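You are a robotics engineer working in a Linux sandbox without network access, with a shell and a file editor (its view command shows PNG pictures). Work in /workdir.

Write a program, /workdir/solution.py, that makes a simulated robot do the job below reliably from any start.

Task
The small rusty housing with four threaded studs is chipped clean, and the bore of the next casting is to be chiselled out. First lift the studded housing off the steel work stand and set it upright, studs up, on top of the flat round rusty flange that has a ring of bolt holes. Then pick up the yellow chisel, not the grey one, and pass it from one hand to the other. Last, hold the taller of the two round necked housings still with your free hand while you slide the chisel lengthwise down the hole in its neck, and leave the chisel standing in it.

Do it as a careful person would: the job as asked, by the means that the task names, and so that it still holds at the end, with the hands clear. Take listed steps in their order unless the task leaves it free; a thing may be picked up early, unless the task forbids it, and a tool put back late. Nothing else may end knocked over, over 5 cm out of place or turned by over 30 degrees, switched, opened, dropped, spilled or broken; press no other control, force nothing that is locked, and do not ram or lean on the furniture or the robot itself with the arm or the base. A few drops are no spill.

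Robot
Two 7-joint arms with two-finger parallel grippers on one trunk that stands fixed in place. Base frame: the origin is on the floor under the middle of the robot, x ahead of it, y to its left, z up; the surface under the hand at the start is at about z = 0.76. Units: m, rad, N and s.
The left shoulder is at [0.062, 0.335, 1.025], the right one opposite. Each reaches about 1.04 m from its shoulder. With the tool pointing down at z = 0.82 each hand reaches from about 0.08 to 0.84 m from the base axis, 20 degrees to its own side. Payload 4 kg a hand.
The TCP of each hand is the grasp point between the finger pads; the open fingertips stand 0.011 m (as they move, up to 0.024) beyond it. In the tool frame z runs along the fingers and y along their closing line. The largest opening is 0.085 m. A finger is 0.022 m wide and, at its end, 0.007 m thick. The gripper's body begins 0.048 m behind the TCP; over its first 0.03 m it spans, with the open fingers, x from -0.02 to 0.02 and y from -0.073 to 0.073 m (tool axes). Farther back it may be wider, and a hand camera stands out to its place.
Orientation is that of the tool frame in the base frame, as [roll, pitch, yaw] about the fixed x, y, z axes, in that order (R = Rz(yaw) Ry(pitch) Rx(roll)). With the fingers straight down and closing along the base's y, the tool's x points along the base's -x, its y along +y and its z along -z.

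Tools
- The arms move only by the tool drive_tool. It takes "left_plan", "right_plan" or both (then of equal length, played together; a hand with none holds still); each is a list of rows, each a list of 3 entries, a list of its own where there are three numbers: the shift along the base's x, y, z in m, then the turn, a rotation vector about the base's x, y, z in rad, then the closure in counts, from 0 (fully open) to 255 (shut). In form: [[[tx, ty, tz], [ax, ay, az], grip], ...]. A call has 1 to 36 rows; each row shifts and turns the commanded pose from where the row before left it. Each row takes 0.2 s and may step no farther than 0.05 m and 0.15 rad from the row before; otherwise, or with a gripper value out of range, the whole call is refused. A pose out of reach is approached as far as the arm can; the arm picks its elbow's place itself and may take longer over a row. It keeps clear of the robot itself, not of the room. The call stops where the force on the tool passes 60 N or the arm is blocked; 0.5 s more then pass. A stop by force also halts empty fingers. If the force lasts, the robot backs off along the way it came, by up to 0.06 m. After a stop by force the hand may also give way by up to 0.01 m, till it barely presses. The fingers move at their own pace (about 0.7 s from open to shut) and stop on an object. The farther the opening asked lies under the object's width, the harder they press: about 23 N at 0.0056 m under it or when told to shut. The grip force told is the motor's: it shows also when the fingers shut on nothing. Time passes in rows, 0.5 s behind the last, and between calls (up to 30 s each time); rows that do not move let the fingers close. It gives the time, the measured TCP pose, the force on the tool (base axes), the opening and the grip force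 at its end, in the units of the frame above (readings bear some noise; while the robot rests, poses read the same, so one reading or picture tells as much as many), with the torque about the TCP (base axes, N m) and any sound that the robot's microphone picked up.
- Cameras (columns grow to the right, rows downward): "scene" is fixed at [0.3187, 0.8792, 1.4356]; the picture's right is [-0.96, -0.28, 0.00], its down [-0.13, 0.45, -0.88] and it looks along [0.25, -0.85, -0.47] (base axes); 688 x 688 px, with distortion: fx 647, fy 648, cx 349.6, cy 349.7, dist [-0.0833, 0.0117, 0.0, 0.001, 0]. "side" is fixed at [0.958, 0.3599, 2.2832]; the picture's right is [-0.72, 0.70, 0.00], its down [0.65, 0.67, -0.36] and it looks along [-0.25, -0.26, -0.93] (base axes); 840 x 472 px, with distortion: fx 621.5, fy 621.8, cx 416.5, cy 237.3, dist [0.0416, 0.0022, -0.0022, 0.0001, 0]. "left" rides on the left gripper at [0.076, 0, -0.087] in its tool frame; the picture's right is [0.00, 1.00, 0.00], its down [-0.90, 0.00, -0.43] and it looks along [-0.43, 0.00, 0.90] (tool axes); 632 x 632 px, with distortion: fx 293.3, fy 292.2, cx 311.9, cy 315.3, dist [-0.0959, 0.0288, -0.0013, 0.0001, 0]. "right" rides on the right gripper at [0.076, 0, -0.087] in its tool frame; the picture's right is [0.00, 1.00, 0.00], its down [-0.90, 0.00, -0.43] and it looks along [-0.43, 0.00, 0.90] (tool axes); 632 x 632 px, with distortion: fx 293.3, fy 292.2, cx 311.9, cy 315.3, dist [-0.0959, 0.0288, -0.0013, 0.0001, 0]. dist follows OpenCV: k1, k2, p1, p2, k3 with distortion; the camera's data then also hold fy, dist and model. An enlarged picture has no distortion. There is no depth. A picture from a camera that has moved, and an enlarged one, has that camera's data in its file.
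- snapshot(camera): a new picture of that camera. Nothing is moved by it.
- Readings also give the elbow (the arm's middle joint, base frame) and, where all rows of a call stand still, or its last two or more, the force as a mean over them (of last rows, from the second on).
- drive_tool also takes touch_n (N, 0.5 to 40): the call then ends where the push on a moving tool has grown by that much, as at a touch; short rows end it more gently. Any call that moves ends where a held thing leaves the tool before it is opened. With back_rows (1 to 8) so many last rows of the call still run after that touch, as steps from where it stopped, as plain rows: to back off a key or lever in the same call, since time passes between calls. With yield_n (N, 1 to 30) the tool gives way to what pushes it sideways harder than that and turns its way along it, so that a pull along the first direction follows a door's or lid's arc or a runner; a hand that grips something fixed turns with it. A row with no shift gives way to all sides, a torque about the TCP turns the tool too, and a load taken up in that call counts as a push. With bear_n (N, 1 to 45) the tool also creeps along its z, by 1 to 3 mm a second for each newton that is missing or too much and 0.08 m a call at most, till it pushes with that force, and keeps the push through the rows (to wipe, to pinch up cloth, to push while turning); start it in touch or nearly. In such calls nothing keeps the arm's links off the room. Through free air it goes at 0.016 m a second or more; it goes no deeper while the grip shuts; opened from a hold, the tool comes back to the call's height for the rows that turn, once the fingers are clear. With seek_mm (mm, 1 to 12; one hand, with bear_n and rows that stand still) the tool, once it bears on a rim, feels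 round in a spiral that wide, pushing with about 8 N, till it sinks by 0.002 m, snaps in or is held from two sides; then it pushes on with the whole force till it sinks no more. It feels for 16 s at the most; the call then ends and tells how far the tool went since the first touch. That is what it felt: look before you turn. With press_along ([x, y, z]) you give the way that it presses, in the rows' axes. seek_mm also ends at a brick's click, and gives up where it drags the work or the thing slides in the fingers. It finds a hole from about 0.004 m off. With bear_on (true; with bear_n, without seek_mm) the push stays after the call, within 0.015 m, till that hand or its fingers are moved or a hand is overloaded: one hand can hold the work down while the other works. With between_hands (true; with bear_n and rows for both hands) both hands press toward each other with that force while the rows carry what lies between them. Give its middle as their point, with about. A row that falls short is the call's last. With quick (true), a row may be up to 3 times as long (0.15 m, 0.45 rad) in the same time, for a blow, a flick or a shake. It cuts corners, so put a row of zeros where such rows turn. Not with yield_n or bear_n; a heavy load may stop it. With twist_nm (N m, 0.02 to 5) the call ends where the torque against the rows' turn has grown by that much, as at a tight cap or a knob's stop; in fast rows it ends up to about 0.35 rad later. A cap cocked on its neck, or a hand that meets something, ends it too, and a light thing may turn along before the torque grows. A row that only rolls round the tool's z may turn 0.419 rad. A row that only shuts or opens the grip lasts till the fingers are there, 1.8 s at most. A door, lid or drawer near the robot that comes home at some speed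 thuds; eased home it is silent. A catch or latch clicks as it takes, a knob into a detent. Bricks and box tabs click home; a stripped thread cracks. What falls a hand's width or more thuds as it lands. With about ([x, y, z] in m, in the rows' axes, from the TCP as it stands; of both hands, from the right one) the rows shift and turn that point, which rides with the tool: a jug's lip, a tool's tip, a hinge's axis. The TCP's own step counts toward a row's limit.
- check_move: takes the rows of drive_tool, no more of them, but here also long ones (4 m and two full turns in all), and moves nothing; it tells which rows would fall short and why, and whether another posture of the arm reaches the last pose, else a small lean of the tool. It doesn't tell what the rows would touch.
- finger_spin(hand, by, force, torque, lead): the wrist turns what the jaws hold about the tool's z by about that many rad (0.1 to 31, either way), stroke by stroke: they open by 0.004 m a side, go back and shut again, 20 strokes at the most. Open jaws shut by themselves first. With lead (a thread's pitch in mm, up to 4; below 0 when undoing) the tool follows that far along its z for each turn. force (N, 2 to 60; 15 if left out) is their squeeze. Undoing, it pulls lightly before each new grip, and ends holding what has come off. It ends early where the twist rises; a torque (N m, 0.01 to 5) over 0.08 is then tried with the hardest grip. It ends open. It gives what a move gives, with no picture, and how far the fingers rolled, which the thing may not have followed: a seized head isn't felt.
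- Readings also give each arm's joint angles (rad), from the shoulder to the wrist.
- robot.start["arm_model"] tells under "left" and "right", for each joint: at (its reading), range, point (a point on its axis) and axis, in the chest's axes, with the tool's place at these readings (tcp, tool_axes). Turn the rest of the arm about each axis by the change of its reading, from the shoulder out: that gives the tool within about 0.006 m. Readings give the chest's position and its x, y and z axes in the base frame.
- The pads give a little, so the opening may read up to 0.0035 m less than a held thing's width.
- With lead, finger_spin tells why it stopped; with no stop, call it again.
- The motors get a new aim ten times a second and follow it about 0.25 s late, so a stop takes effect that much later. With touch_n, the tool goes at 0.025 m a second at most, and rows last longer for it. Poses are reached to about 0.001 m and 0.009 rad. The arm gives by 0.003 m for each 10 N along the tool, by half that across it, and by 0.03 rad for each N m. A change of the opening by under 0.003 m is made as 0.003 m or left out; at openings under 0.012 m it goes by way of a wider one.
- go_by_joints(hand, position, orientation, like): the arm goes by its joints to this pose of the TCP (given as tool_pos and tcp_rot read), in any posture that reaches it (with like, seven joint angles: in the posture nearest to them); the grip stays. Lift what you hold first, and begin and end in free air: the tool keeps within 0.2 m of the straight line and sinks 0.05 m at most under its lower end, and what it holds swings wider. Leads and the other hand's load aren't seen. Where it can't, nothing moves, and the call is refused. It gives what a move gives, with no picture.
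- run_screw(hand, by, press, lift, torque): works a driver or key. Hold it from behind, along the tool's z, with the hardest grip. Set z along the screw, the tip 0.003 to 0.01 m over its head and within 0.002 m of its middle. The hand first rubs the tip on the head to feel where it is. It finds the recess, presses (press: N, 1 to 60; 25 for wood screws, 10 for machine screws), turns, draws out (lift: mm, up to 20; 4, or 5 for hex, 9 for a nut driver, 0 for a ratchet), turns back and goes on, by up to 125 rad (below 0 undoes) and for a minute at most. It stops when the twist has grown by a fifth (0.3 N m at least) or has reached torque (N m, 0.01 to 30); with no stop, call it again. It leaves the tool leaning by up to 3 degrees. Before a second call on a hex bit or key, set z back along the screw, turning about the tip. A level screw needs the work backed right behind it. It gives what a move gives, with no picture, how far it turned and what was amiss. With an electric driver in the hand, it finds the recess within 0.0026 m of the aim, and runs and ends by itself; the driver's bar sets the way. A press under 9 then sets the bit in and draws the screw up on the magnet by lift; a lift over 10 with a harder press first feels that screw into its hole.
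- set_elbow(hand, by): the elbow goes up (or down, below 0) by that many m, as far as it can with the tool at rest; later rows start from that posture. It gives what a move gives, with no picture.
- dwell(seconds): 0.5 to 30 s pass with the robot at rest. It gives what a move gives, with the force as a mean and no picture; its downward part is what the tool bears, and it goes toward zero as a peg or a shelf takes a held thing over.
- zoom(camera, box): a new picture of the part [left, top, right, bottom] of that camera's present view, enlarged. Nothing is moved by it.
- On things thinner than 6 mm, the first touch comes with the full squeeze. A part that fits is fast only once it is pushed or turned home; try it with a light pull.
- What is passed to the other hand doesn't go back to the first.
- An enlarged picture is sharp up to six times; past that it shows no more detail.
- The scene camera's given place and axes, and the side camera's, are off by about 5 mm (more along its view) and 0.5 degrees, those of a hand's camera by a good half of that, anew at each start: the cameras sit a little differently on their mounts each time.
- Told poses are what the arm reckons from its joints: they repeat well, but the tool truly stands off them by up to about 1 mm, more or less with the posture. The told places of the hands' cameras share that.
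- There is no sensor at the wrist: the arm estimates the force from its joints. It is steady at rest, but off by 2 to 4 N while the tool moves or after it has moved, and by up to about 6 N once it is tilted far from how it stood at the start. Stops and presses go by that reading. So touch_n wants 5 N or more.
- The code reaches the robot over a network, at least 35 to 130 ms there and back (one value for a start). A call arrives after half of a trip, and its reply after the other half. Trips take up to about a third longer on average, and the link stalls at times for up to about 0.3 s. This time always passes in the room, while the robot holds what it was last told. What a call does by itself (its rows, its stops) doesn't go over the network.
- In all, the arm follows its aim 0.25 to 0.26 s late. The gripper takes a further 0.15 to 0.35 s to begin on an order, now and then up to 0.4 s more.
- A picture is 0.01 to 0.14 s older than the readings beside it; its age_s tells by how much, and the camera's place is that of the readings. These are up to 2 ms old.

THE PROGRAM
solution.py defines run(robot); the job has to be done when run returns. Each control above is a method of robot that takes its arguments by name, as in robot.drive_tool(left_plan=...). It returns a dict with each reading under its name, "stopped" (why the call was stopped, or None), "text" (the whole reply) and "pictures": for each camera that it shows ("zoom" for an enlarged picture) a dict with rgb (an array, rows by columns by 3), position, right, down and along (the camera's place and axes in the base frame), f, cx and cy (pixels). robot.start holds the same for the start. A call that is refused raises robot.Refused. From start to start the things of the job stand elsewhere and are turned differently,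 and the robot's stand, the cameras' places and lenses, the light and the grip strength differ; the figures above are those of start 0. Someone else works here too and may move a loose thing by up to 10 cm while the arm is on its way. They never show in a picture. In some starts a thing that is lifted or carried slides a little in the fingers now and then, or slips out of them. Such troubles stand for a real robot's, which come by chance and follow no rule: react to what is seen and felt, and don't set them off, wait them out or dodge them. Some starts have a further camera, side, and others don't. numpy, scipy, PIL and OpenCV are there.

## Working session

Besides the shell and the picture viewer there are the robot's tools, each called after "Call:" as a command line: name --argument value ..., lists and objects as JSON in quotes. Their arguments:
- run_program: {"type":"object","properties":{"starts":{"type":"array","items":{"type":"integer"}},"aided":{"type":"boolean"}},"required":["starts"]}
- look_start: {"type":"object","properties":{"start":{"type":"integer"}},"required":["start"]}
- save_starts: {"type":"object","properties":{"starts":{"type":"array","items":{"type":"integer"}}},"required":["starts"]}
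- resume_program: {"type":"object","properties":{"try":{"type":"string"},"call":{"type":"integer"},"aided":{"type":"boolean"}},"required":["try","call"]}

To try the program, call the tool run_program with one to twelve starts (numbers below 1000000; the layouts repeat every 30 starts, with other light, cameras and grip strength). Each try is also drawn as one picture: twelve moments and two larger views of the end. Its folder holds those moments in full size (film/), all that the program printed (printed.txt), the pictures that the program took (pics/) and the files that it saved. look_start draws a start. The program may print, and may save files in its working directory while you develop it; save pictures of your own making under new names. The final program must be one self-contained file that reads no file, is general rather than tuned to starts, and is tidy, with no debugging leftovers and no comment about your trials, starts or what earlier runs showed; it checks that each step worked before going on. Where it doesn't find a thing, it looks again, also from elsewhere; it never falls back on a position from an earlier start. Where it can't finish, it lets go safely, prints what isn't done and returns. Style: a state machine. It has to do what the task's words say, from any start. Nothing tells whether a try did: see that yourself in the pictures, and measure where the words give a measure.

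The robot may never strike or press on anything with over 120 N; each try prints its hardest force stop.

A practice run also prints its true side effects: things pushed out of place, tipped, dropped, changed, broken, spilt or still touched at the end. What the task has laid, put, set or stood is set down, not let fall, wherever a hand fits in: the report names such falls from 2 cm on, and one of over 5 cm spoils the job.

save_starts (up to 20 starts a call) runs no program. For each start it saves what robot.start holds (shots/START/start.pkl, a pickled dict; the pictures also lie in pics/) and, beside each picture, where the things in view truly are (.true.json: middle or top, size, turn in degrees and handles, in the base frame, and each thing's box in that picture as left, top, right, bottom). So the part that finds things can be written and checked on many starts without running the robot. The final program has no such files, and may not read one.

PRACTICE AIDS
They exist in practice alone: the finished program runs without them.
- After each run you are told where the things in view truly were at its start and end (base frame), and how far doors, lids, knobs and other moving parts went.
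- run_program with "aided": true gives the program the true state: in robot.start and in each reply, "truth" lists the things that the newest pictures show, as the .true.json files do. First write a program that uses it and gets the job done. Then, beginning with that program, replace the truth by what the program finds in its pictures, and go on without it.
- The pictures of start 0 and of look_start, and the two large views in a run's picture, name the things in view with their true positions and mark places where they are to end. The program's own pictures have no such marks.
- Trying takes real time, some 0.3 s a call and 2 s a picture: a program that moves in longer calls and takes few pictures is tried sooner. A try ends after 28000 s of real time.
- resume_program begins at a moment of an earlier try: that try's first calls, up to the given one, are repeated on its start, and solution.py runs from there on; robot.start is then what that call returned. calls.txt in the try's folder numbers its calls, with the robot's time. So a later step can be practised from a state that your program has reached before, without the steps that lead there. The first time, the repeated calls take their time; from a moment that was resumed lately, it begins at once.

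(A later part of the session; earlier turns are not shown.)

```bash
cd /workdir && sed -n 1,420p src/e_job.py
```

```text
# ---------------------------------------------------------------- the job

CRUISE = TABLE + 0.34           # an empty hand passes over everything at this height
CARRY = TABLE + 0.16            # a level chisel passes over the castings at this height
MEETING = np.array([0.55, 0.06, TABLE + 0.19])      # where both hands work with ease
OFFER_AZ = {"right": rad(45), "left": rad(-45)}
LOOKOUTS = {"left": [((0.62, 0.16, 1.33), (0.78, 0.16, TABLE)), ((0.50, 0.26, 1.33), (0.60, 0.28, TABLE)),
                     ((0.46, 0.48, 1.28), (0.58, 0.42, TABLE))],
            "right": [((0.68, -0.16, 1.33), (0.80, -0.12, TABLE)), ((0.56, -0.18, 1.33), (0.62, -0.22, TABLE)),
                      ((0.46, -0.38, 1.28), (0.50, -0.32, TABLE))]}
OTHER_ANGLES = [np.array(shift) for shift in ((0, 0, 0), (-0.07, 0.04, 0.03), (0.03, -0.05, -0.03))]
PINCH_OPENING, CHISEL_OPENING = 0.026, 0.044
PINCH_DEPTH = 0.0045            # the pinch is centred this far under the housing's upper face
SETTING_AZ = rad(-45)           # from this side the right arm has room at the flange
LIFTING_SWIVEL = 1.3            # the elbow swung aside spares the shoulder at long reach
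HEAD_GRIP = 0.065               # a grip this far behind the chisel's middle stays out of the bore
ELBOW_ROOM = 0.18               # the hands go no farther than this beyond the work, to keep off the room
MOST_VISITS = 9                 # to one state; the count begins anew when a thing has slipped
MOST_SLIPS = 30


class Job:
    """A state machine: each state is a method that does one step, checks it and names the next state."""

    def __init__(self, robot):
        self.rig = Rig(robot)
        self.left, self.right = self.rig.arms
        self.visits, self.slips = Counter(), 0
        self.undone = {"housing": "set the studded housing on the flange",
                       "pass": "pass the yellow chisel from hand to hand",
                       "bore": "stand the chisel in the tall housing's bore"}
        self.housing = self.flange = self.stand = self.chisel = self.mouth = self.room_side = None
        self.mouths = []
        self.vain_grasps = []           # since the chisel was last held: where it lay, and how the hand was turned
        self.owner = self.right         # the hand that is to have the chisel; the left one after the pass

    def run(self):
        state = "survey"
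        while state != "done":
            self.visits[state] += 1
            if self.visits[state] > MOST_VISITS:
                print(f"Giving up: {state} does not succeed.")
                return self.give_up()
            try:
                state = getattr(self, state)()
            except Setback as setback:
                print(f"{state}: {setback}")
                state = "recover"
        print("The job is done.")

    def other(self, arm):
        return self.left if arm is self.right else self.right

    def other_angle(self, state):
        return OTHER_ANGLES[(self.visits[state] - 1) % len(OTHER_ANGLES)]

    # ------------------------------------------------------------ the room

    def stand_top(self):
        top = self.stand.at[2]
        return Block(self.stand.at, azimuth(self.stand.R[:, 0]), STAND_HALF, STAND_HALF, 0.0, top - 0.03, top + 0.05)

    def blocks(self):
        """What is known to stand on and beside the table, apart from the chisel."""
        blocks = [cylinder(mouth.at, CASTING_RADIUS, TABLE + CASTING_FOOT) for mouth in self.mouths]
        blocks += [cylinder(mouth.at, NECK_RADIUS + 0.002, mouth.at[2]) for mouth in self.mouths]
        blocks += [cylinder(self.flange.at, FLANGE_RADIUS, self.flange.at[2])]
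        if "housing" not in self.undone:
            blocks += [cylinder(self.housing.at, RING_RADIUS + 0.005, self.housing.at[2] + 0.022)]
        legs = self.stand.at + grid([-1, 1], [-1, 1], [0]) * (STAND_HALF - 0.012) @ self.stand.R.T
        return blocks + [cylinder(leg, 0.018, leg[2]) for leg in legs] + [self.stand_top(), self.room_side]

    def free_spot(self):
        """The place near the meeting point that has room all round."""
        places = MEETING + lattice([-0.02, -0.2, 0], [0.08, 0.1, 0], 0.02)
        room = np.min([block.distance(places - drop * UP) for block in self.blocks() for drop in (0, 0.17)], axis=0)
        return places[np.argmax(np.minimum(room, 0.18) - 0.2 * np.linalg.norm(places - MEETING, axis=1))]

    def park(self, arm):
        """Take an empty hand up and over to its own side."""
        eye, target = map(np.array, LOOKOUTS[arm.side][-1])
        p, R = view_pose(eye, target, arm.bearing(target))
        if length(arm.p - p) > 0.1:
            arm.rise(CRUISE)
            arm.jump(p, R)

    def look_over_table(self, state):
        return [arm.look_from(eye + self.other_angle(state), np.array(target))
                for arm in self.rig.arms for eye, target in LOOKOUTS[arm.side]]

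    def survey(self):
        """Find all things from above; of the two necked housings the one with the higher mouth is the work."""
        views = self.look_over_table("survey")
        self.mouths = find_mouths(views, WORK_LOW + 0.04 * UP, WORK_HIGH + 0.17 * UP, 2.0)[:2]
        self.flange = find_flange(views, WORK_LOW, WORK_HIGH, 1.1, [mouth.at for mouth in self.mouths])
        self.housing = find_raised_housing(views)
        self.stand = self.housing and find_stand(views, self.housing.at)
        self.chisel = find_flat_chisel(views)
        if len(self.mouths) < 2 or not (self.flange and self.housing and self.stand):
            return "survey"
        self.mouth = max(self.mouths, key=lambda mouth: mouth.at[2])
        outermost = min(thing.at[1] for thing in (self.flange, self.housing, *self.mouths))
        self.room_side = Block(np.array([0.0, outermost - ELBOW_ROOM - 1.0, 0.0]), 0.0, 2.0, 1.0, 0.0, 0.0, 3.0)
        return "grip_housing"

    # ------------------------------------------------------------ the studded housing

    def on_stand(self):
        return self.housing.at[2] > self.stand.at[2]

    def search_housing(self):
        """The housing is not where it was thought to be: look on the table and the flange, then on the stand."""
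        self.park(self.right)
        self.right.set_fingers(FULL_OPENING)
        views = self.look_over_table("search_housing")
        seen = find_fallen_housing(views, [mouth.at for mouth in self.mouths]) or find_raised_housing(views)
        self.housing, self.chisel = seen or self.housing, find_flat_chisel(views) or self.chisel
        return "grip_housing" if seen else "search_housing"

    def pinches(self):
        """Each way to pinch the upper ring through a window between the ribs: its merit and the pose."""
        arm, (at, frame, _) = self.right, self.housing
        up, best_az = frame[:, 2], arm.bearing(at) if self.on_stand() else SETTING_AZ
        blocks = self.blocks() + [TABLE_TOP] + ([lying_rod(self.chisel)] if self.chisel else [])
        for window, swing, dip in rad(grid([0, 90, 180, 270], np.arange(-15, 16, 5), [0, 12, 24])):
            p = at - PINCH_DEPTH * up - 0.042 * frame @ heading(window + swing / 2)
            R = axes(frame @ heading(window + swing) - np.tan(dip) * up, up)
            gap = 0.01 if self.on_stand() else min(hand_clearance(blocks, p + rise * UP, R, PINCH_OPENING, 0.055)
                                                   for rise in (0.0, 0.07, 0.14))
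            if gap > 0 and arm.reaches(p, R) and arm.has_room(p, R) and arm.chain.can_take(p, R):
                yield 200 * min(gap, 0.005) - abs(wrap(azimuth(R[:, 2]) - best_az)) - 2 * dip, p, R

    def grip_housing(self):
        """Measure the housing closely, see once more that it is there, and pinch its upper ring."""
        arm, rough = self.right, self.housing.at
        az = arm.bearing(rough)
        eye = at_height(rough, max(rough[2] + 0.24, CRUISE + 0.06)) + 0.4 * self.other_angle("grip_housing")
        arm.set_fingers(FULL_OPENING)
        views = [arm.look_from(eye - 0.14 * heading(az + side), rough, 0.11) for side in (rad(35), rad(-35))]
        seen = find_housing(views, rough - 0.03, rough + 0.03, 2, 1.0)
        self.housing = seen or self.housing
        pinches = seen and list(self.pinches())
        if not pinches:
            return "search_housing"
        _, p, R = max(pinches, key=lambda pinch: pinch[0])
        near = p - 0.055 * R[:, 2]
        above = arm.within_reach(at_height(near - 0.07 * R[:, 2] * self.on_stand(), max(near[2] + 0.07, CRUISE)), R)
        arm.rise(CRUISE)
        arm.jump(above, R, LIFTING_SWIVEL * self.on_stand())
        arm.set_fingers(PINCH_OPENING)
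        arm.move(near, R, step=0.02)
        now = refine(HOUSING, [arm.look()], seen.at, seen.R, freedom((X, Y, UP), 0.003), (0.002, 0.001))
        in_place = now.score > 0.9 and length(now.at - seen.at) < 0.012
        if in_place and arm.feel(p, R, touch=10) < 0.006 and arm.grasp("housing", seen, PINCH_DEPTH):
            return "lift_housing"
        arm.set_fingers(PINCH_OPENING)
        arm.move(near, R, step=0.02)
        arm.move(above, R, step=0.02)
        return "grip_housing"

    def lift_housing(self):
        """Draw the housing up and away from what it rests on, and turn it upright."""
        arm = self.right
        az = azimuth(arm.R[:, 2])
        level = aim(az, 0.0, -np.pi / 2)
        if self.on_stand():
            arm.move(arm.p - 0.035 * arm.R[:, 2] + 0.03 * arm.R[:, 1], step=0.008)
            arm.move(arm.p - 0.06 * heading(az) + 0.015 * UP, level, 0.02, 0.09)
        else:
            arm.move(arm.p + 0.06 * UP, level, 0.008, 0.07)
        arm.move(arm.within_reach(at_height(arm.p - 0.12 * heading(az), max(arm.p[2], CARRY + 0.05)), level), step=0.03)
        arm.raise_elbow()
        return "set_housing"

    def setting_pose(self, az):
        """The hand's pose with the housing upright in the middle of the flange."""
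        R = aim(az, 0.0, -np.pi / 2)
        return self.flange.at + HOUSING_HEIGHT * UP - R @ self.right.load.at, R

    def setting_direction(self):
        """The way to the flange on which the hand keeps clear of the chisel and the arm has room to back off."""
        def merit(az):
            p, R = self.setting_pose(az)
            gap = hand_clearance([lying_rod(self.chisel)], p, R, PINCH_OPENING, 0.06)
            return self.right.has_room(p, R), min(gap, 0.008) - 0.005 * abs(az - SETTING_AZ)
        return max(rad(np.arange(-70, 16, 5)), key=merit) if self.chisel else SETTING_AZ

    def set_housing(self):
        """Find the flange again, lower the housing till the flange bears it, and let go."""
        arm, az = self.right, self.setting_direction()
        p, R = self.setting_pose(az)
        tipped = aim(az, rad(14), -np.pi / 2)
        for up in (0.15, 0.22):
            arm.move(arm.within_reach(p - 0.07 * heading(az) + up * UP - 0.03 * R[:, 0], tipped), tipped, 0.03, 0.08)
            seen = find_flange([arm.look()], self.flange.at - 0.12, self.flange.at + 0.12, 0.7)
            if seen:
                self.flange = seen
                break
        p, R = self.setting_pose(az)
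        arm.move(p + 0.05 * UP, R, 0.025, 0.07)
        arm.move(p + 0.02 * UP, R, 0.01)
        for _ in range(3):
            arm.feel(p - 0.012 * UP, R, step=0.002, touch=7)
            if arm.p[2] - p[2] < 0.005:
                break
        if abs(arm.p[2] - p[2]) > 0.009:
            arm.move(p + 0.05 * UP, R, 0.01)
            return "set_housing"
        arm.set_fingers(PINCH_OPENING)
        arm.back_off(0.045)
        arm.move(arm.p - 0.02 * heading(az) + 0.16 * UP, aim(az, rad(30), -np.pi / 2))
        return "check_housing"

    def check_housing(self):
        """The housing must stand level, studs up, at the flange's height and within its rim."""
        arm, top = self.right, self.flange.at + HOUSING_HEIGHT * UP
        az, shift = arm.bearing(top), self.other_angle("check_housing")
        arm.set_fingers(FULL_OPENING)
        arm.rise(CRUISE)
        views = [arm.look_from(top - 0.16 * heading(az + side) + 0.36 * UP + shift, top, 0.17)
                 for side in (rad(20), rad(-40))]
        seen = find_housing(views, top - [0.1, 0.1, 0.035], top + [0.1, 0.1, 0.015], 3, 1.3)
        if not seen:
            return "search_housing" if self.visits["check_housing"] % 2 == 0 else "check_housing"
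        self.housing = seen
        if abs(seen.at[2] - top[2]) > 0.012 or angle_between(seen.R[:, 2], UP) > rad(6):
            return "grip_housing"
        self.flange = find_flange(views, seen.at - 0.07, seen.at + 0.07, 0.3, model=FLANGE_RIM) or self.flange
        if length((seen.at - self.flange.at)[:2]) > FLANGE_RADIUS - RING_RADIUS:
            return "grip_housing"
        self.undone.pop("housing")
        return "grip_chisel" if self.chisel else "find_chisel"

    # ------------------------------------------------------------ picking up the chisel

    def find_chisel(self):
        """Look from above where the chisel was last known, then over the whole table, then closely."""
        arm, near = self.owner, at_height(self.chisel.at if self.chisel else MEETING, TABLE)
        shift, az = self.other_angle("find_chisel"), arm.bearing(near)
        self.park(self.other(arm))
        arm.rise(CRUISE)
        arm.set_fingers(FULL_OPENING)
        views = [arm.look_from(near - 0.15 * heading(az + side) + 0.48 * UP + shift, near)
                 for side in (rad(60), rad(-60))]
        self.chisel = find_standing_chisel(views, self.mouths)
        if self.chisel:
            return "draw_chisel_out"
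        self.chisel = find_loose_chisel(views, self.blocks())
        if not self.chisel:
            self.park(arm)
            self.chisel = find_loose_chisel(views + self.look_over_table("find_chisel"), self.blocks())
            return "find_chisel"
        if chisel_gap(self.chisel, self.blocks()) < 0.03:
            middle, across = self.chisel.at, heading(azimuth(self.chisel.R[:, 2]) + np.pi / 2)
            views += [arm.look_from(at_height(middle + side * across, TABLE + 0.48), middle, 0.16)
                      for side in (-0.15, 0.15)]
            self.chisel = find_loose_chisel(views, self.blocks()) or self.chisel
        return "grip_chisel"

    def tried_in_vain(self, R):
        """How often a hand turned about like this has failed to take the chisel where it now lies."""
        return sum(max(0.0, 1 - length(turn_between(tried, R)) / rad(45))
                   for at, tried in self.vain_grasps if length(at - self.chisel.at) < 0.03)

    def chisel_grasps(self, arm):
        """Each way for an arm to take the loose chisel: its merit, the pose, and whether it suits the next step."""
        axis, blocks = self.chisel.R[:, 2], self.blocks()
        square = axes(-UP + axis * axis[2], np.cross(UP, axis))
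        best_along, best_lean = (0.0, 0.0) if arm is self.right else (-0.045, 15.0)
        pads = grid([-0.011, 0.011], [-CHISEL_OPENING / 2 - 0.007, CHISEL_OPENING / 2 + 0.007], [fingertip(0.02)])
        ways = grid(np.arange(-0.075, 0.05, 0.015), np.arange(-60, 61, 15), [-12, 0, 12], [0, 1])
        for along, lean, roll, flip in ways:
            R = turn(axis * rad(roll)) @ square @ turn(-Y * rad(lean)) @ turn(UP * np.pi * flip)
            if R[2, 2] > -0.2:
                continue
            p = self.chisel.at + along * axis - 0.004 * R[:, 2]
            p = p + R[:, 2] * max(0, TABLE + 0.002 - (p + pads @ R.T)[:, 2].min()) / R[2, 2]
            if not (arm.reaches(p, R) and arm.reaches(p - 0.06 * R[:, 2], R)):
                continue
            gap = hand_clearance(blocks, p, R, CHISEL_OPENING, 0.1)
            gap = min(gap, gripper_balls(p, R, 0.0)[:3, 2].min() - TABLE - 0.03)
            in_place = abs(along - best_along) < (0.02 if arm is self.right else 0.01)
            suits = arm is self.owner and not flip and in_place and abs(lean - best_lean) < 20
            merit = (100 * min(gap, 0.008) + 10 * min(gap, 0.03) + 0.5 * suits - 0.01 * abs(roll)
                     - 4 * abs(along - best_along * suits) - 0.003 * abs(lean - best_lean * suits))
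            if gap > 0:
                yield merit - 0.5 * self.tried_in_vain(R), p, R, suits

    def grip_chisel(self):
        """Before the pass the left hand may fetch what the right one cannot; after it the chisel never goes back."""
        for arm in (self.right, self.left) if self.owner is self.right else (self.left,):
            grasps = list(self.chisel_grasps(arm))
            if grasps:
                break
        else:
            return "find_chisel"
        _, p, R, suits = max(grasps, key=lambda grasp: grasp[0])
        self.vain_grasps.append((self.chisel.at, R))
        self.park(self.other(arm))
        arm.rise(CRUISE)
        arm.jump(arm.within_reach(at_height(p - 0.1 * R[:, 2], CRUISE), R), R)
        arm.set_fingers(CHISEL_OPENING)
        arm.move(arm.within_reach(p - 0.09 * R[:, 2], R), R)
        planned, views = self.chisel, [arm.look()]
        seen = refind_chisel(views, planned)
        if not (seen or chisel_still_there(views, planned)):
            return "find_chisel"
        self.chisel = seen or planned
        swing = turn(UP * wrap(azimuth(self.chisel.R[:, 2]) - azimuth(planned.R[:, 2])))
        if length(self.chisel.at - planned.at) > 0.02 or angle_between(swing @ X, X) > rad(10):
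            return "grip_chisel"
        p, R = self.chisel.at + swing @ (p - planned.at), swing @ R
        arm.move(p - 0.04 * R[:, 2], R, step=0.02)
        short = arm.feel(p, R, touch=10)
        if short < 0.006 and chisel_still_there([arm.look()], self.chisel) and arm.grasp("chisel", self.chisel):
            self.vain_grasps.clear()
            self.lift_chisel(arm)
            return "raise_chisel" if suits else "move_chisel_clear"
        arm.set_fingers(CHISEL_OPENING)
        arm.move(arm.within_reach(p - 0.1 * R[:, 2], R), step=0.02)
        return "find_chisel"

    def lift_chisel(self, arm):
        """Lift the chisel over the castings, first shifting it as far as they and the work stand make necessary."""
        points = chisel_points(self.chisel)
        height = CARRY + max(0, self.chisel.at[2] - points[:, 2].min())
        balls = np.vstack([gripper_balls(arm.p, arm.R, CHISEL_WIDTH), np.insert(points, 3, CHISEL_WIDTH / 2, axis=1)])
        shifts = np.array([out * heading(rad(az)) + up * UP for out, az, up
                           in grid(np.arange(0, 0.21, 0.02), np.arange(0, 360, 15), [0.02, 0.06, 0.1])])
        tops = shifts * [1, 1, 0] + (height - arm.p[2]) * UP
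        ways = np.vstack([np.linspace(0, shifts, 6), np.linspace(shifts, tops, 5)])
        crowding = (np.maximum(0.02 - clearance(self.blocks(), balls, ways), 0) ** 2).sum(0)
        arm.move(arm.p + shifts[np.argmin(crowding + 0.002 * np.linalg.norm(tops, axis=1))], step=0.015)
        arm.rise(height)

    def carry_to_free_spot(self, arm):
        """Take the chisel to the free spot, over the work stand if that is in the way, and point the hand down."""
        spot, az = self.free_spot(), OFFER_AZ[arm.side]
        place = at_height(spot - 0.04 * heading(az), max(arm.p[2], CARRY))
        if self.stand_top().distance(np.linspace(arm.p, place, 8)).min() < length(arm.load.at) + CHISEL_LENGTH / 2:
            arm.rise(CRUISE)
            arm.swing_to(arm.within_reach(at_height(place, CRUISE), arm.R))
        arm.swing_to(place)
        arm.jump(place, aim(az, np.pi / 2))
        return spot

    def lay_chisel_down(self, arm):
        """Lay the held chisel flat on the free spot, pointing a way that leaves the hand room."""
        spot = at_height(self.carry_to_free_spot(arm), TABLE + CHISEL_WIDTH / 2)
        axis = arm.held()[1][:, 2]
        level = turn_onto(axis, axis * [1, 1, 0]) @ arm.R
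        poses = [(spot - R @ arm.load.at, R) for R in turn(np.outer(rad([0, 90, -90, 180]), UP)) @ level]
        p, R = max(poses, key=lambda pose: arm.reaches(*pose)
                   and hand_clearance(self.blocks(), *pose, CHISEL_OPENING, 0.1) > 0.01)
        arm.jump(arm.within_reach(at_height(p, arm.p[2]), R), R)
        arm.feel(p - 0.005 * UP, R)
        self.chisel = Found(spot, R @ arm.load.R, 0.0)
        arm.set_fingers(CHISEL_OPENING)
        arm.back_off(0.06)

    def move_chisel_clear(self):
        """The present grip does not suit the next step: lay the chisel down, to take it anew."""
        self.lay_chisel_down(self.left if self.left.load else self.right)
        return "grip_chisel"

    # ------------------------------------------------------------ from hand to hand

    @staticmethod
    def hanging_pose(arm, tip, az):
        """The pose in which the held chisel hangs plumb, with its edge at tip."""
        axis = arm.load.R[:, 2]
        R = aim(az, np.arctan2(axis[2], -axis[0]))
        return tip - R @ (arm.load.at + axis * CHISEL_LENGTH / 2), R

    @staticmethod
    def sight_chisel(arm, views, whole):
        """Measure how the chisel leans in a hand; with the whole of it in view, also where it is gripped.

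        Tells whether it was seen.
        """
        across, (at, frame) = arm.R[:, 1], arm.held()
        frame = axes(frame[:, 2] - across * (frame[:, 2] @ across), across)
        overhang = (at - arm.p) @ frame[:, 2]
        grip = at - overhang * frame[:, 2]
        seen = find_held_chisel(views, grip, frame, either_way=whole)
        if seen:
            slid = (seen.at - grip) @ seen.R[:, 2] - overhang
            arm.note_load(seen if whole else seen._replace(at=seen.at - slid * seen.R[:, 2]))
        return bool(seen)

    def raise_chisel(self):
        """Bring the chisel over the free spot and stand it up there, edge down."""
        arm = self.owner
        tip = at_height(self.carry_to_free_spot(arm), TABLE + 0.09)
        arm.move(*self.hanging_pose(arm, tip, OFFER_AZ[arm.side]), spin=0.09)
        return "inspect_chisel"

    def inspect_chisel(self):
        """See with the free hand's camera that the chisel hangs edge down and leaves room for the next step."""
        arm, free = self.owner, self.other(self.owner)
        az, shift = OFFER_AZ[free.side], 0.3 * self.other_angle("inspect_chisel")
        free.set_fingers(FULL_OPENING)
        free.jump(arm.held()[0] - 0.11 * heading(az) + 0.11 * UP + shift, aim(az, rad(25)))
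        seen = self.sight_chisel(arm, [free.look(), arm.look()], whole=True)
        if not seen and self.visits["inspect_chisel"] % len(OTHER_ANGLES):
            return "inspect_chisel"
        self.chisel = Found(*arm.held(), 0.0)
        axis = self.chisel.R[:, 2]
        overhang = (self.chisel.at - arm.p) @ axis
        if seen and axis[2] < -0.7 and (overhang < HEAD_GRIP - 0.04 if arm is self.right else overhang > 0.035):
            return "pass_chisel" if arm is self.right else "hold_casting"
        self.park(free)
        return "move_chisel_clear"

    @staticmethod
    def take_by_head(arm, chisel, az):
        """Take the upright chisel from the side, near its head; tells whether the hand has it."""
        axis = chisel.R[:, 2]
```

```bash
cd /workdir && sed -n 420,900p src/e_job.py
```

```text
        axis = chisel.R[:, 2]
        p, R = chisel.at - HEAD_GRIP * axis, turn_onto(-UP, axis) @ aim(az, rad(30))
        arm.set_fingers(0.05)
        arm.move(p - 0.05 * R[:, 2], R, step=0.025)
        if arm.feel(p, R, touch=10) < 0.008 and arm.grasp("chisel", chisel):
            return True
        arm.set_fingers(0.05)
        arm.back_off(0.08)
        return False

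    def pass_chisel(self):
        """The right hand opens only once the left one has the chisel."""
        giver, taker = self.right, self.left
        if not self.take_by_head(taker, self.chisel, OFFER_AZ["left"]):
            return "inspect_chisel"
        giver.set_fingers(0.06)
        self.owner = taker
        self.undone.pop("pass")
        giver.back_off(0.045)
        return "hold_casting"

    # ------------------------------------------------------------ into the bore

    def refind_mouth(self, views, spread):
        """Measure the bore's place afresh; two views give its height as well."""
        reach = spread * (X + Y) + 0.004 * UP * (len(views) > 1)
        mouths = find_mouths(views, self.mouth.at - reach, self.mouth.at + reach, 1.7)
        if mouths:
            self.mouths = [mouths[0] if mouth is self.mouth else mouth for mouth in self.mouths]
            self.mouth = mouths[0]
        return bool(mouths)

    def neck_pose(self):
        az = self.right.bearing(self.mouth.at)
        return self.mouth.at - 0.021 * UP - 0.004 * heading(az), aim(az, rad(14)), az

    def hold_casting(self):
        """While the chisel waits beside the tall housing, the free hand measures both and grips the neck."""
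        carrier, holder = self.left, self.right
        p, R, az = self.neck_pose()
        beside = self.mouth.at + 0.09 * heading(az + np.pi / 2) + 0.045 * UP
        wait, hang = self.hanging_pose(carrier, beside, az - np.pi / 2)
        carrier.move(at_height(carrier.p, wait[2]), hang, step=0.03)
        carrier.move(wait, hang, step=0.03)
        holder.set_fingers(FULL_OPENING)
        lookout = p - 0.10 * heading(az) + 0.14 * UP + 0.4 * self.other_angle("hold_casting")
        if angle_between(holder.R[:, 2], R[:, 2]) > rad(30):
            holder.jump(at_height(p - 0.28 * heading(az), CRUISE), R)
        holder.move(lookout, R)
        view = holder.look()
        if not self.refind_mouth([view], 0.11) or length(self.neck_pose()[0] - p) > 0.02:
            return "hold_casting"
        if not self.sight_chisel(carrier, [view], whole=False):
            return "hold_casting"
        p, R, az = self.neck_pose()
        holder.move(p - 0.052 * heading(az) + 0.05 * UP, R, step=0.02)
        holder.move(p - 0.046 * heading(az), R, step=0.02)
        if self.refind_mouth([view, holder.look()], 0.016):
            p = self.neck_pose()[0]
            if holder.feel(p, R, touch=12) < 0.008:
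                holder.set_fingers(0.0)
                if abs(holder.opening - 2 * NECK_RADIUS) < 0.006:
                    return "insert_chisel"
        self.release_casting()
        return "hold_casting"

    def release_casting(self):
        arm = self.right
        back = -heading(azimuth(arm.R[:, 2]))
        arm.set_fingers(FULL_OPENING)
        arm.move(arm.p + 0.05 * back, step=0.02)
        arm.move(arm.p + 0.065 * back + 0.13 * UP, step=0.03)

    def chisel_beside_mouth(self):
        """Whether the holding hand's picture shows the chisel off to one side of the bore."""
        offsets = np.arange(-0.04, 0.041, 0.001)
        across = self.mouth.at + np.outer(offsets, self.right.R[:, 1])
        places = across[:, None] + np.outer(np.linspace(0, 0.05, 11), UP)
        yellow = self.right.look().colour(YELLOW, places.reshape(-1, 3), 0.001)[0].reshape(len(offsets), -1)
        yellow = np.sort(yellow)[:, -3:].mean(1)
        return yellow.sum() > 8 and abs(offsets @ yellow / yellow.sum()) > 0.009

    def insert_chisel(self):
        """Slide the chisel down the bore by feel; if it stops high or shows beside the neck, begin again."""
        carrier, holder = self.left, self.right
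        az = azimuth(holder.R[:, 2]) - np.pi / 2
        self.refind_mouth([holder.look()], 0.012)
        high, R = self.hanging_pose(carrier, self.mouth.at + 0.045 * UP, az)
        floor = self.hanging_pose(carrier, at_height(self.mouth.at, TABLE), az)[0]
        carrier.move(high, R, step=0.02)
        carrier.feel(high - 0.04 * UP, R, step=0.008)
        if not self.chisel_beside_mouth():
            for _ in range(3):
                if carrier.feel(floor + 0.015 * UP, R, touch=7) < 0.05:
                    break
            if carrier.p[2] - floor[2] < 0.065 and not self.chisel_beside_mouth():
                return "let_go"
        carrier.move(high, R, step=0.015)
        self.release_casting()
        return "hold_casting"

    def let_go(self):
        """Stand the chisel on the bottom of the bore, then take both hands away."""
        for _ in range(3):
            before = self.left.p[2]
            self.left.feel(self.left.p - 0.04 * UP, step=0.002, touch=7)
            if before - self.left.p[2] < 0.002:
                break
        self.left.set_fingers(0.05)
        self.left.back_off(0.12)
        self.release_casting()
        return "check_chisel"

    def check_chisel(self):
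        """Both hands' cameras must show the yellow shank standing out of the bore."""
        self.left.set_fingers(FULL_OPENING)
        places = self.mouth.at + lattice([-0.024, -0.024, 0.02], [0.024, 0.024, 0.06], 0.008)
        if len(coloured([arm.look() for arm in self.rig.arms], places, YELLOW, 0.003, 0.6, 2)) < 8:
            self.chisel = self.mouth
            return "find_chisel"
        self.undone.pop("bore")
        return "done"

    def draw_chisel_out(self):
        """The chisel has dropped into a bore: take it out again, so as to set it down properly."""
        arm, az = self.owner, OFFER_AZ[self.owner.side]
        R = aim(az, rad(30))
        lookout = self.chisel.at + HEAD_GRIP * UP - 0.11 * R[:, 2]
        arm.jump(at_height(lookout + 0.05 * R[:, 1], CRUISE), R)
        views = [arm.look()]
        arm.move(lookout, R, step=0.025)
        seen = find_standing_chisel(views + [arm.look()], self.mouths)
        if not (seen and self.take_by_head(arm, seen, az)):
            return "find_chisel"
        arm.move(arm.p + 0.15 * UP, step=0.015)
        return "hold_casting" if arm is self.left else "move_chisel_clear"

    # ------------------------------------------------------------ when a step has gone wrong

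    def recover(self):
        """Free the hands that hold nothing, and go on from the step that is due."""
        lost_at, self.rig.lost_at = self.rig.lost_at, None
        if lost_at is not None:
            self.slips += 1
            if self.slips <= MOST_SLIPS:
                self.visits.clear()
            if "housing" not in self.undone:
                self.chisel = Found(lost_at, np.eye(3), 0.0)
        for arm in self.rig.arms:
            if not arm.load:
                self.withdraw(arm)
        if "housing" in self.undone:
            return "set_housing" if self.right.load else "search_housing" if self.room_side else "survey"
        if self.owner.load:
            self.owner.rise(CRUISE)
            return "raise_chisel"
        return "move_chisel_clear" if self.other(self.owner).load else "find_chisel"

    def withdraw(self, arm):
        if arm.p[2] < CRUISE - 0.01:
            arm.set_fingers(min(arm.opening + 0.025, FULL_OPENING))
            arm.move(arm.within_reach(arm.p - 0.1 * arm.R[:, 2], arm.R), step=0.02)
            arm.rise(CRUISE)

    def put_down(self, arm):
        if arm.load.name == "chisel":
            arm.rise(CRUISE)
            self.lay_chisel_down(arm)
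        else:
            spot = self.free_spot()
            arm.move(at_height(spot, max(arm.p[2], spot[2])), aim(0.0, rad(15), -np.pi / 2), step=0.02)
            arm.feel(at_height(spot, TABLE), step=0.004)

    def give_up(self):
        for arm in sorted(self.rig.arms, key=lambda arm: bool(arm.load)):
            for _ in range(3):
                try:
                    if arm.load:
                        self.put_down(arm)
                    self.withdraw(arm)
                    self.park(arm)
                    break
                except Setback as setback:
                    print(f"give_up: {setback}")
        for step in self.undone.values():
            print(f"Not done: {step}.")


def run(robot):
    Job(robot).run()
```

```bash
cd /workdir && cat dev/probe.py dev/vt.py; cat /tmp/t10.py; echo ------; cat /tmp/t9.py; echo -----; cat dev/mkinject.py; cat lg; ls runs | tail -40; nproc
```

```text
# ======== development instrumentation
import pickle as _pickle, time as _time
_say = print
def _log(*a):
    with open('log.txt', 'a') as f: _say(*a, file=f)
def print(*a):
    _say(_S['t'], *[str(x)[:150] for x in a]); _log('PRINT', *a)
_S = dict(t=0.0, truth={}, state='', n=0, job=None)
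np.set_printoptions(precision=3, suppress=True, linewidth=200)
def _true(key):
    L = [t for n, t in _S['truth'].items() if key in n and 'centre' in t]
    return f"{L[0]['centre']} y{L[0]['yaw']} t{L[0]['tilt']}" if L else ''
_call = Rig.call
def _logged_call(self, control, **kw):
    reply = None; _S['n'] += 1
    class Spy:
        Refused = self.robot.Refused
        def __getattr__(s, name):
            def f(**k):
                nonlocal reply
                reply = getattr(real, name)(**k); return reply
            return f
    real, self.robot = self.robot, Spy()
    try: return _call(self, control, **kw)
    finally:
        self.robot = real
        if reply is not None:
            L = self.readings; _S['t'] = L['time_s']
            for t in reply.get('truth') or []: _S['truth'][t['name']] = t
            h = kw.get('hand') or kw.get('camera') or ('left' if 'left_plan' in kw else 'right')
            if control in ('snapshot', 'zoom'):
                pic = dict(next(iter(reply['pictures'].values()))); pic['rgb'] = cv2.imencode('.png', pic['rgb'])[1]
                arm = [a for a in self.arms if a.side == h][0]; pic['position'] = pic['position'] + arm.R @ arm.camera_error
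                with open('shots.pkl', 'ab') as f:
                    _pickle.dump(dict(tag=_S['state'], cam=h, pic=pic, fixed=True, call=_S['n'], truth=dict(_S['truth']), read={k: v for k, v in L.items() if k not in ('pictures', 'text', 'truth', 'arm_model')}), f)
                _log(f"#{_S['n']} {L['time_s']:.1f} {control} {h}")
            else:
                extra = 'OUT-OF-REACH' if 'out of reach' in reply['text'] else ''
                extra += ' HEARD ' + reply['text'].split('heard')[1][:20] if 'heard' in reply['text'] else ''
                rows = kw.get(h + '_plan'); what = control[:5] + (f"[{len(rows)}]" if rows else '') + (' touch' if 'touch_n' in kw else '')
                _log(f"#{_S['n']} {L['time_s']:.1f} {what} {h} {np.round(L[h + '_tool_pos'], 3).tolist()} F{L[h + '_force']} w{L[h + '_gripper_width']} q{np.round(L[h + '_joint angles'], 1).tolist()} e{np.round(L[h + '_elbow'], 2).tolist()} {extra} {(reply['stopped'] or '')[:75]}")
                if 'OUT' in extra and control != 'set_elbow': _say(L['time_s'], 'OUT OF REACH', _S['state'])
Rig.call = _logged_call
def _show(f):
    if f is None: return 'None'
    if isinstance(f, list): return ' ; '.join(_show(x) for x in f)
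    if isinstance(f, Found): return f"{f.at} z{f.R[:, 2].round(2)} s{f.score:.2f}"
    return str(f)
def _wrap(name, key):
    g = globals()[name]
    def w(*a, **k):
        t = _time.process_time(); r = g(*a, **k); _log(f"   {name} -> {_show(r)} | true {_true(key)} ({_time.process_time() - t:.1f}s)"); return r
    globals()[name] = w
for _n, _k in dict(find_housing='studded', find_stand='stand', find_flange='flange', find_mouths='tall bearing', find_loose_chisel='yellow', find_standing_chisel='yellow', find_flat_chisel='yellow', find_propped_chisel='yellow', refind_chisel='yellow', chisel_still_there='yellow', mount_error='none').items(): _wrap(_n, _k)
def _wrap_method(name):
    g = getattr(Job, name); static = isinstance(Job.__dict__[name], staticmethod)
    def w(self, *a, **k):
        _S['job'] = self
        if name in _STATES: _S['state'] = name; _log('==', name); _S['path'].append(name)
        r = g(*a, **k) if static else g(self, *a, **k)
        if name not in _STATES: _log(f"   {name} -> {r} held {[(a.held()[0], a.held()[1][:, 2].round(2), 'in tool', a.load.at, a.load.R[:, 2].round(2)) for a in self.rig.arms if a.load]} | true {_true('studded' if 'housing' in name else 'yellow')}")
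        return r
    setattr(Job, name, w)
_S['path'] = []
_STATES = 'survey search_housing grip_housing lift_housing set_housing check_housing find_chisel grip_chisel move_chisel_clear raise_chisel inspect_chisel pass_chisel hold_casting insert_chisel let_go check_chisel draw_chisel_out recover give_up'.split()
for _n in _STATES + ['sight_chisel', 'chisel_beside_mouth']: _wrap_method(_n)
_refine = refine
def refine(model, *a):
    r = _refine(model, *a)
    if model is CHISEL and sys._getframe(1).f_code.co_name == 'draw_chisel_out': _log('   refine upright', _show(r), '| true', _true('yellow'))
    if model is HOUSING and sys._getframe(1).f_code.co_name in ('sight_housing', 'grip_housing'): _log('   refine housing', _show(r))
    return r
import sys
_run = run
def run(robot):
    try: _run(robot)
    finally:
        rep = {k: v for k, v in Counter(_S['path']).items() if v > 1}
        if rep: _say('repeats', rep)
import sys; sys.path.insert(0,'/workdir/dev')
from util import shots, sheet, os, glob, pickle, json
import time
exec(open('/workdir/src/a_geometry.py').read()+open('/workdir/src/b_vision.py').read()+(open('/workdir/src/c_things.py').read() if os.path.exists('/workdir/src/c_things.py') else ''))
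def pose_of(s,h):
    r=s['read']; return np.array(r[h+'_tool_pos']),Rotation.from_euler('xyz',r[h+'_tcp_rot']).as_matrix(),r[h+'_gripper_width']
_M={}
def mount(run,h):
    i=int(run.split('start')[1])
    if (i,h) not in _M:
        st=pickle.load(open(f'/workdir/shots/{i}/start.pkl','rb'))
        _M[i,h]=mount_error(st['pictures'][h],np.array(st[h+'_tool_pos']),Rotation.from_euler('xyz',st[h+'_tcp_rot']).as_matrix())
    return _M[i,h]
def mk(s):
    pic=dict(s['pic'])
    if s['cam'] in ('left','right') and 'fixed' not in s: pic['position']=pic['position']+pose_of(s,s['cam'])[1]@mount(s['run'],s['cam'])
    v=View(pic,[x for h in ("left","right") for x in gripper_hulls(*pose_of(s,h))]); v.rgb=np.ascontiguousarray(pic["rgb"]); return v
def pick(S,tag,cam=None,k=0):
    L=[s for s in S if s['tag']==tag and (cam is None or s['cam']==cam)]; return L[k] if L else None
def true(s,key): return [t for n,t in s['truth'].items() if key in n and 'centre' in t][0]
COL=[(0,255,0),(255,0,255),(255,0,0),(0,255,255),(0,0,255)]
def draw(view,model,at,R,im=None,only=None):
    im=view.rgb.copy() if im is None else im
    F=(view.axes@R).T; seen=model.place@F+view.axes@(at-view.eye); side=np.cross(model.along@F,seen)
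    shown=((model.facing@F)*seen).sum(-1)<=0
    seen=seen+side*(model.offset/np.linalg.norm(side,axis=1))[:,None]
    for uv,w,ok in zip(view.pixels(seen),model.weight,shown):
        c=int(np.abs(w).argmax())
        if ok and (only is None or c in only) and np.abs(uv).max()<5000: cv2.circle(im,tuple(int(round(x*16)) for x in uv),24,COL[c] if w[c]>0 or c==0 else (255,255,255),-1,cv2.LINE_AA,4)
    return im
def crop(view,im,P,r):
    seen=view.axes@(P-view.eye); u,v=view.pixels(seen); h=view.f*r/seen[2]
    return cv2.warpAffine(im,np.array([[250/h,0,250-u*250/h],[0,250/h,250-v*250/h]]),(500,500))
RUNS=sorted(r for r in os.listdir('/workdir/runs') if os.path.exists(f'/workdir/runs/{r}/shots.pkl'))
exec(open('/workdir/dev/vt.py').read())
rows=[]
for r,c in (('030_start97',86),('030_start97',89),('030_start92',100),('030_start92',103)):
    s=[s for s in shots(r) if s['call']==c][0]; v=mk(s); t=true(s,'yellow')
    at=np.array(t['centre']); R=turn_onto(UP,heading(rad(t['yaw'])))
    print(r,c,CHISEL.score(v,at[None],R[None],0.001))
    y=(np.dstack([v.pyramid[0][...,2]]*3)*255).astype(np.uint8)
    rows.append(np.vstack([cv2.resize(v.rgb,(480,480)),cv2.resize(draw(v,CHISEL,at,R,im=y,only=[1]),(480,480))]))
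cv2.imwrite('/workdir/view/a.png',np.hstack(rows)[...,::-1])
------
import json,sys
exec(open('/workdir/final.py').read())
np.set_printoptions(precision=3,suppress=True)
P='runs/029_start9038/pics/'
def load(n,opening=0.044):
    pic=json.load(open(P+n+'.json')); pic['rgb']=cv2.imread(P+n+'.png')[...,::-1]
    C=np.array([pic['right'],pic['down'],pic['along']]).T
    Ct=np.array([[0,1,0],[-np.cos(CAMERA_DIP),0,-np.sin(CAMERA_DIP)],[-np.sin(CAMERA_DIP),0,np.cos(CAMERA_DIP)]]).T
    R=C@Ct.T; p=np.array(pic['position'])-R@CAMERA_AT
    return View(pic,gripper_hulls(p,R,opening)),p,R
known=Found(np.array([0.658,0.172,0.771]),turn_onto(UP,heading(rad(-139))),0)
for n in ('111_left','128_left','144_left','160_left'):
    v,p,R=load(n); print(n,p,R[:,2],R[:,0])
    places = known.at + lattice([-0.13, -0.13, 0], [0.13, 0.13, 0], 0.008)
    directions = turn(np.outer(rad(np.arange(0, 360, 10)), UP)) @ known.R[:, 2]
    for at,R0 in rod_starts([v],places,directions,1):
        f=fit_chisel([v],at,R0,(X,Y),(UP,)); print('  start',at,R0[:,2],'->',f.at,f.R[:,2],round(f.score,2))
    now = refine(CHISEL, [v], known.at, known.R, freedom((X, Y), 0.001, (UP,), 0.01), (0.0015, 0.001)); print('  local',now.at,now.R[:,2],round(now.score,2))
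    f=fit_chisel([v],known.at,known.R,(X,Y),(UP,)); print('  fit from known',f.at,f.R[:,2],round(f.score,2), chisel_still_there([v],known))
-----
# usage: mkinject.py START:state:n:fraction[,state:n:fraction...] ...   -> dev/inject.py
import sys,json,glob
plan={}
for a in sys.argv[1:]:
    i,rest=a.split(':',1)
    for g in sorted(glob.glob(f'/workdir/shots/{int(i)%30}/pics/*.true.json')):
        d=json.load(open(g)); T=d if isinstance(d,list) else d.get('things',d)
        y=[t for t in T if 'yellow' in t['name']]
        if y: break
    plan[tuple(y[0]['centre'][:2])]=[(s.split(':')[0],int(s.split(':')[1]),float(s.split(':')[2])) for s in rest.split(',')]
open('/workdir/dev/inject.py','w').write(f'''
# practice only: let the load go at chosen moments, to exercise the recovery
_PLAN = {plan!r}
class _Clumsy:
    def __init__(s, real):
        s.real, s.start, s.Refused, s.count, s.mark = real, real.start, real.Refused, 0, None
        y = [t for t in real.start['truth'] if 'yellow' in t['name']][0]['centre']
        s.todo = list(min(_PLAN.items(), key=lambda kv: np.hypot(kv[0][0] - y[0], kv[0][1] - y[1]))[1])
    def __getattr__(s, name): return getattr(s.real, name)
    def drive_tool(s, **k):
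        h = 'left' if 'left_plan' in k else 'right'; rows = k[h + '_plan']
        arm = [a for a in _S['job'].rig.arms if a.side == h][0]
        if s.mark != len(_S['path']): s.mark, s.count = len(_S['path']), 0
        if s.todo and arm.load and _S['state'] == s.todo[0][0] and any(rows[0][0] + rows[0][1]):
            s.count += 1
            if s.count == s.todo[0][1]:
                f = s.todo.pop(0)[2]; n = max(1, int(len(rows) * f))
                r = s.real.drive_tool(**{{h + '_plan': rows[:n]}})
                _say('INJECT', _S['state'], h, r[h + '_tool_pos']); _log('INJECT')
                s.real.drive_tool(**{{h + '_plan': [[[0, 0, 0], [0, 0, 0], int(255 * (1 - (arm.opening + 0.014) / 0.085))]]}})
                if arm.load.name == 'housing': s.real.drive_tool(**{{h + '_plan': [[(-0.02 * arm.R[:, 2]).tolist(), (0.14 * np.cross(UP, arm.R[:, 2])).tolist(), 150]] * 3}}); _S['n'] += 1
                s.real.dwell(seconds=2.0); _S['n'] += 3
                return s.real.drive_tool(**{{h + '_plan': [[[0, 0, 0], [0, 0, 0], 255]]}})
        return s.real.drive_tool(**k)
_run2 = run
def run(robot): _run2(_Clumsy(robot))
''')
#!/bin/sh
# lg RUN FROMPATTERN [N]  : compact log from the first line that matches
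awk -v p="$2" 'f||$0~p{f=1;print}' /workdir/runs/$1/log.txt | sed -E 's/ e\[[^]]*\]//; s/array//g; s/stopped in row ([0-9]+) \([a-z]+ hand\): the force on the tool.*/TOUCH\1/; s/\([0-9.]+s\)$//; s/, /,/g' | { if [ -z "$Q" ]; then sed -E 's/ q\[[^]]*\]//'; else cat; fi; } | grep -v 'snapshot\|zoom' | head -${3:-60} | cut -c1-230
026_start68
026_start69
027_start70
027_start71
027_start72
027_start73
027_start74
027_start75
027_start76
027_start77
027_start78
027_start79
028_start80
028_start81
028_start82
028_start83
028_start84
028_start85
028_start86
028_start87
028_start88
028_start89
029_start10149
029_start1200
029_start2341
029_start3452
029_start4563
029_start5674
029_start6785
029_start7896
029_start8917
029_start9038
030_start101
030_start102
030_start9038
030_start91
030_start92
030_start95
030_start97
030_start99
2
```

```bash
cd /workdir && cat dev/util.py; python3 /tmp/t10.py
```

```text
import sys; sys.path.insert(0,'/workdir/dev')
from lib import *
import glob, os
def load(f):
    f=f.replace('.png','').replace('.json','')
    p=json.load(open(f+'.json'))
    for k in ('position','right','down','along','dist'):
        if k in p: p[k]=np.array(p[k],float)
    p['rgb']=cv2.imread(f+'.png')[:,:,::-1].copy(); return p
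def tri(obs):
    A=np.zeros((3,3)); b=np.zeros(3)
    for pic,uv in obs:
        r=rays(pic,uv)[0]; M=np.eye(3)-np.outer(r,r); A+=M; b+=M@pic['position']
    X=np.linalg.solve(A,b)
    return X,[np.linalg.norm(project(p,X)[0]-uv).round(1) for p,uv in obs]
def onplane(pic,uv,P,n):
    r=rays(pic,uv); t=((np.asarray(P)-pic['position'])@n)/(r@n); return pic['position']+r*t[:,None]
def topview(pic,z,x0,x1,y0,y1,res):
    xs=np.arange(x1,x0,-res); ys=np.arange(y1,y0,-res); X,Y=np.meshgrid(xs,ys,indexing='ij')
    uv=project(pic,np.stack([X,Y,np.full_like(X,z)],-1).reshape(-1,3)).astype(np.float32).reshape(len(xs),len(ys),2)
    return cv2.remap(pic['rgb'],uv[...,0],uv[...,1],cv2.INTER_LINEAR)
def shots(run):
    out=[]
    with open(f'/workdir/runs/{run}/shots.pkl','rb') as f:
        while True:
            try: s=pickle.load(f)
            except EOFError: break
            s['pic']['rgb']=cv2.imdecode(s['pic']['rgb'],1); s['run']=run; out.append(s)
    return out
def sheet(items,cols,size,out='/workdir/view/a.png'):
    ims=[]
    for label,rgb in items:
        if rgb.ndim==2: rgb=np.dstack([rgb]*3)
        k=size/max(rgb.shape[:2]); im=cv2.resize(np.ascontiguousarray(rgb[:,:,::-1]),None,fx=k,fy=k,interpolation=cv2.INTER_AREA if k<1 else cv2.INTER_LINEAR)
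        c=np.zeros((size,size,3),np.uint8); c[:im.shape[0],:im.shape[1]]=im[:size,:size]
        cv2.putText(c,str(label),(4,14),0,0.45,(0,0,0),3); cv2.putText(c,str(label),(4,14),0,0.45,(255,255,0),1); ims.append(c)
    while len(ims)%cols: ims.append(np.zeros_like(ims[0]))
    cv2.imwrite(out,np.vstack([np.hstack(ims[i:i+cols]) for i in range(0,len(ims),cols)]))
030_start97 86 [1.6140063]
030_start97 89 [0.49462086]
030_start92 100 [1.1629941]
030_start92 103 [0.46759427]
```

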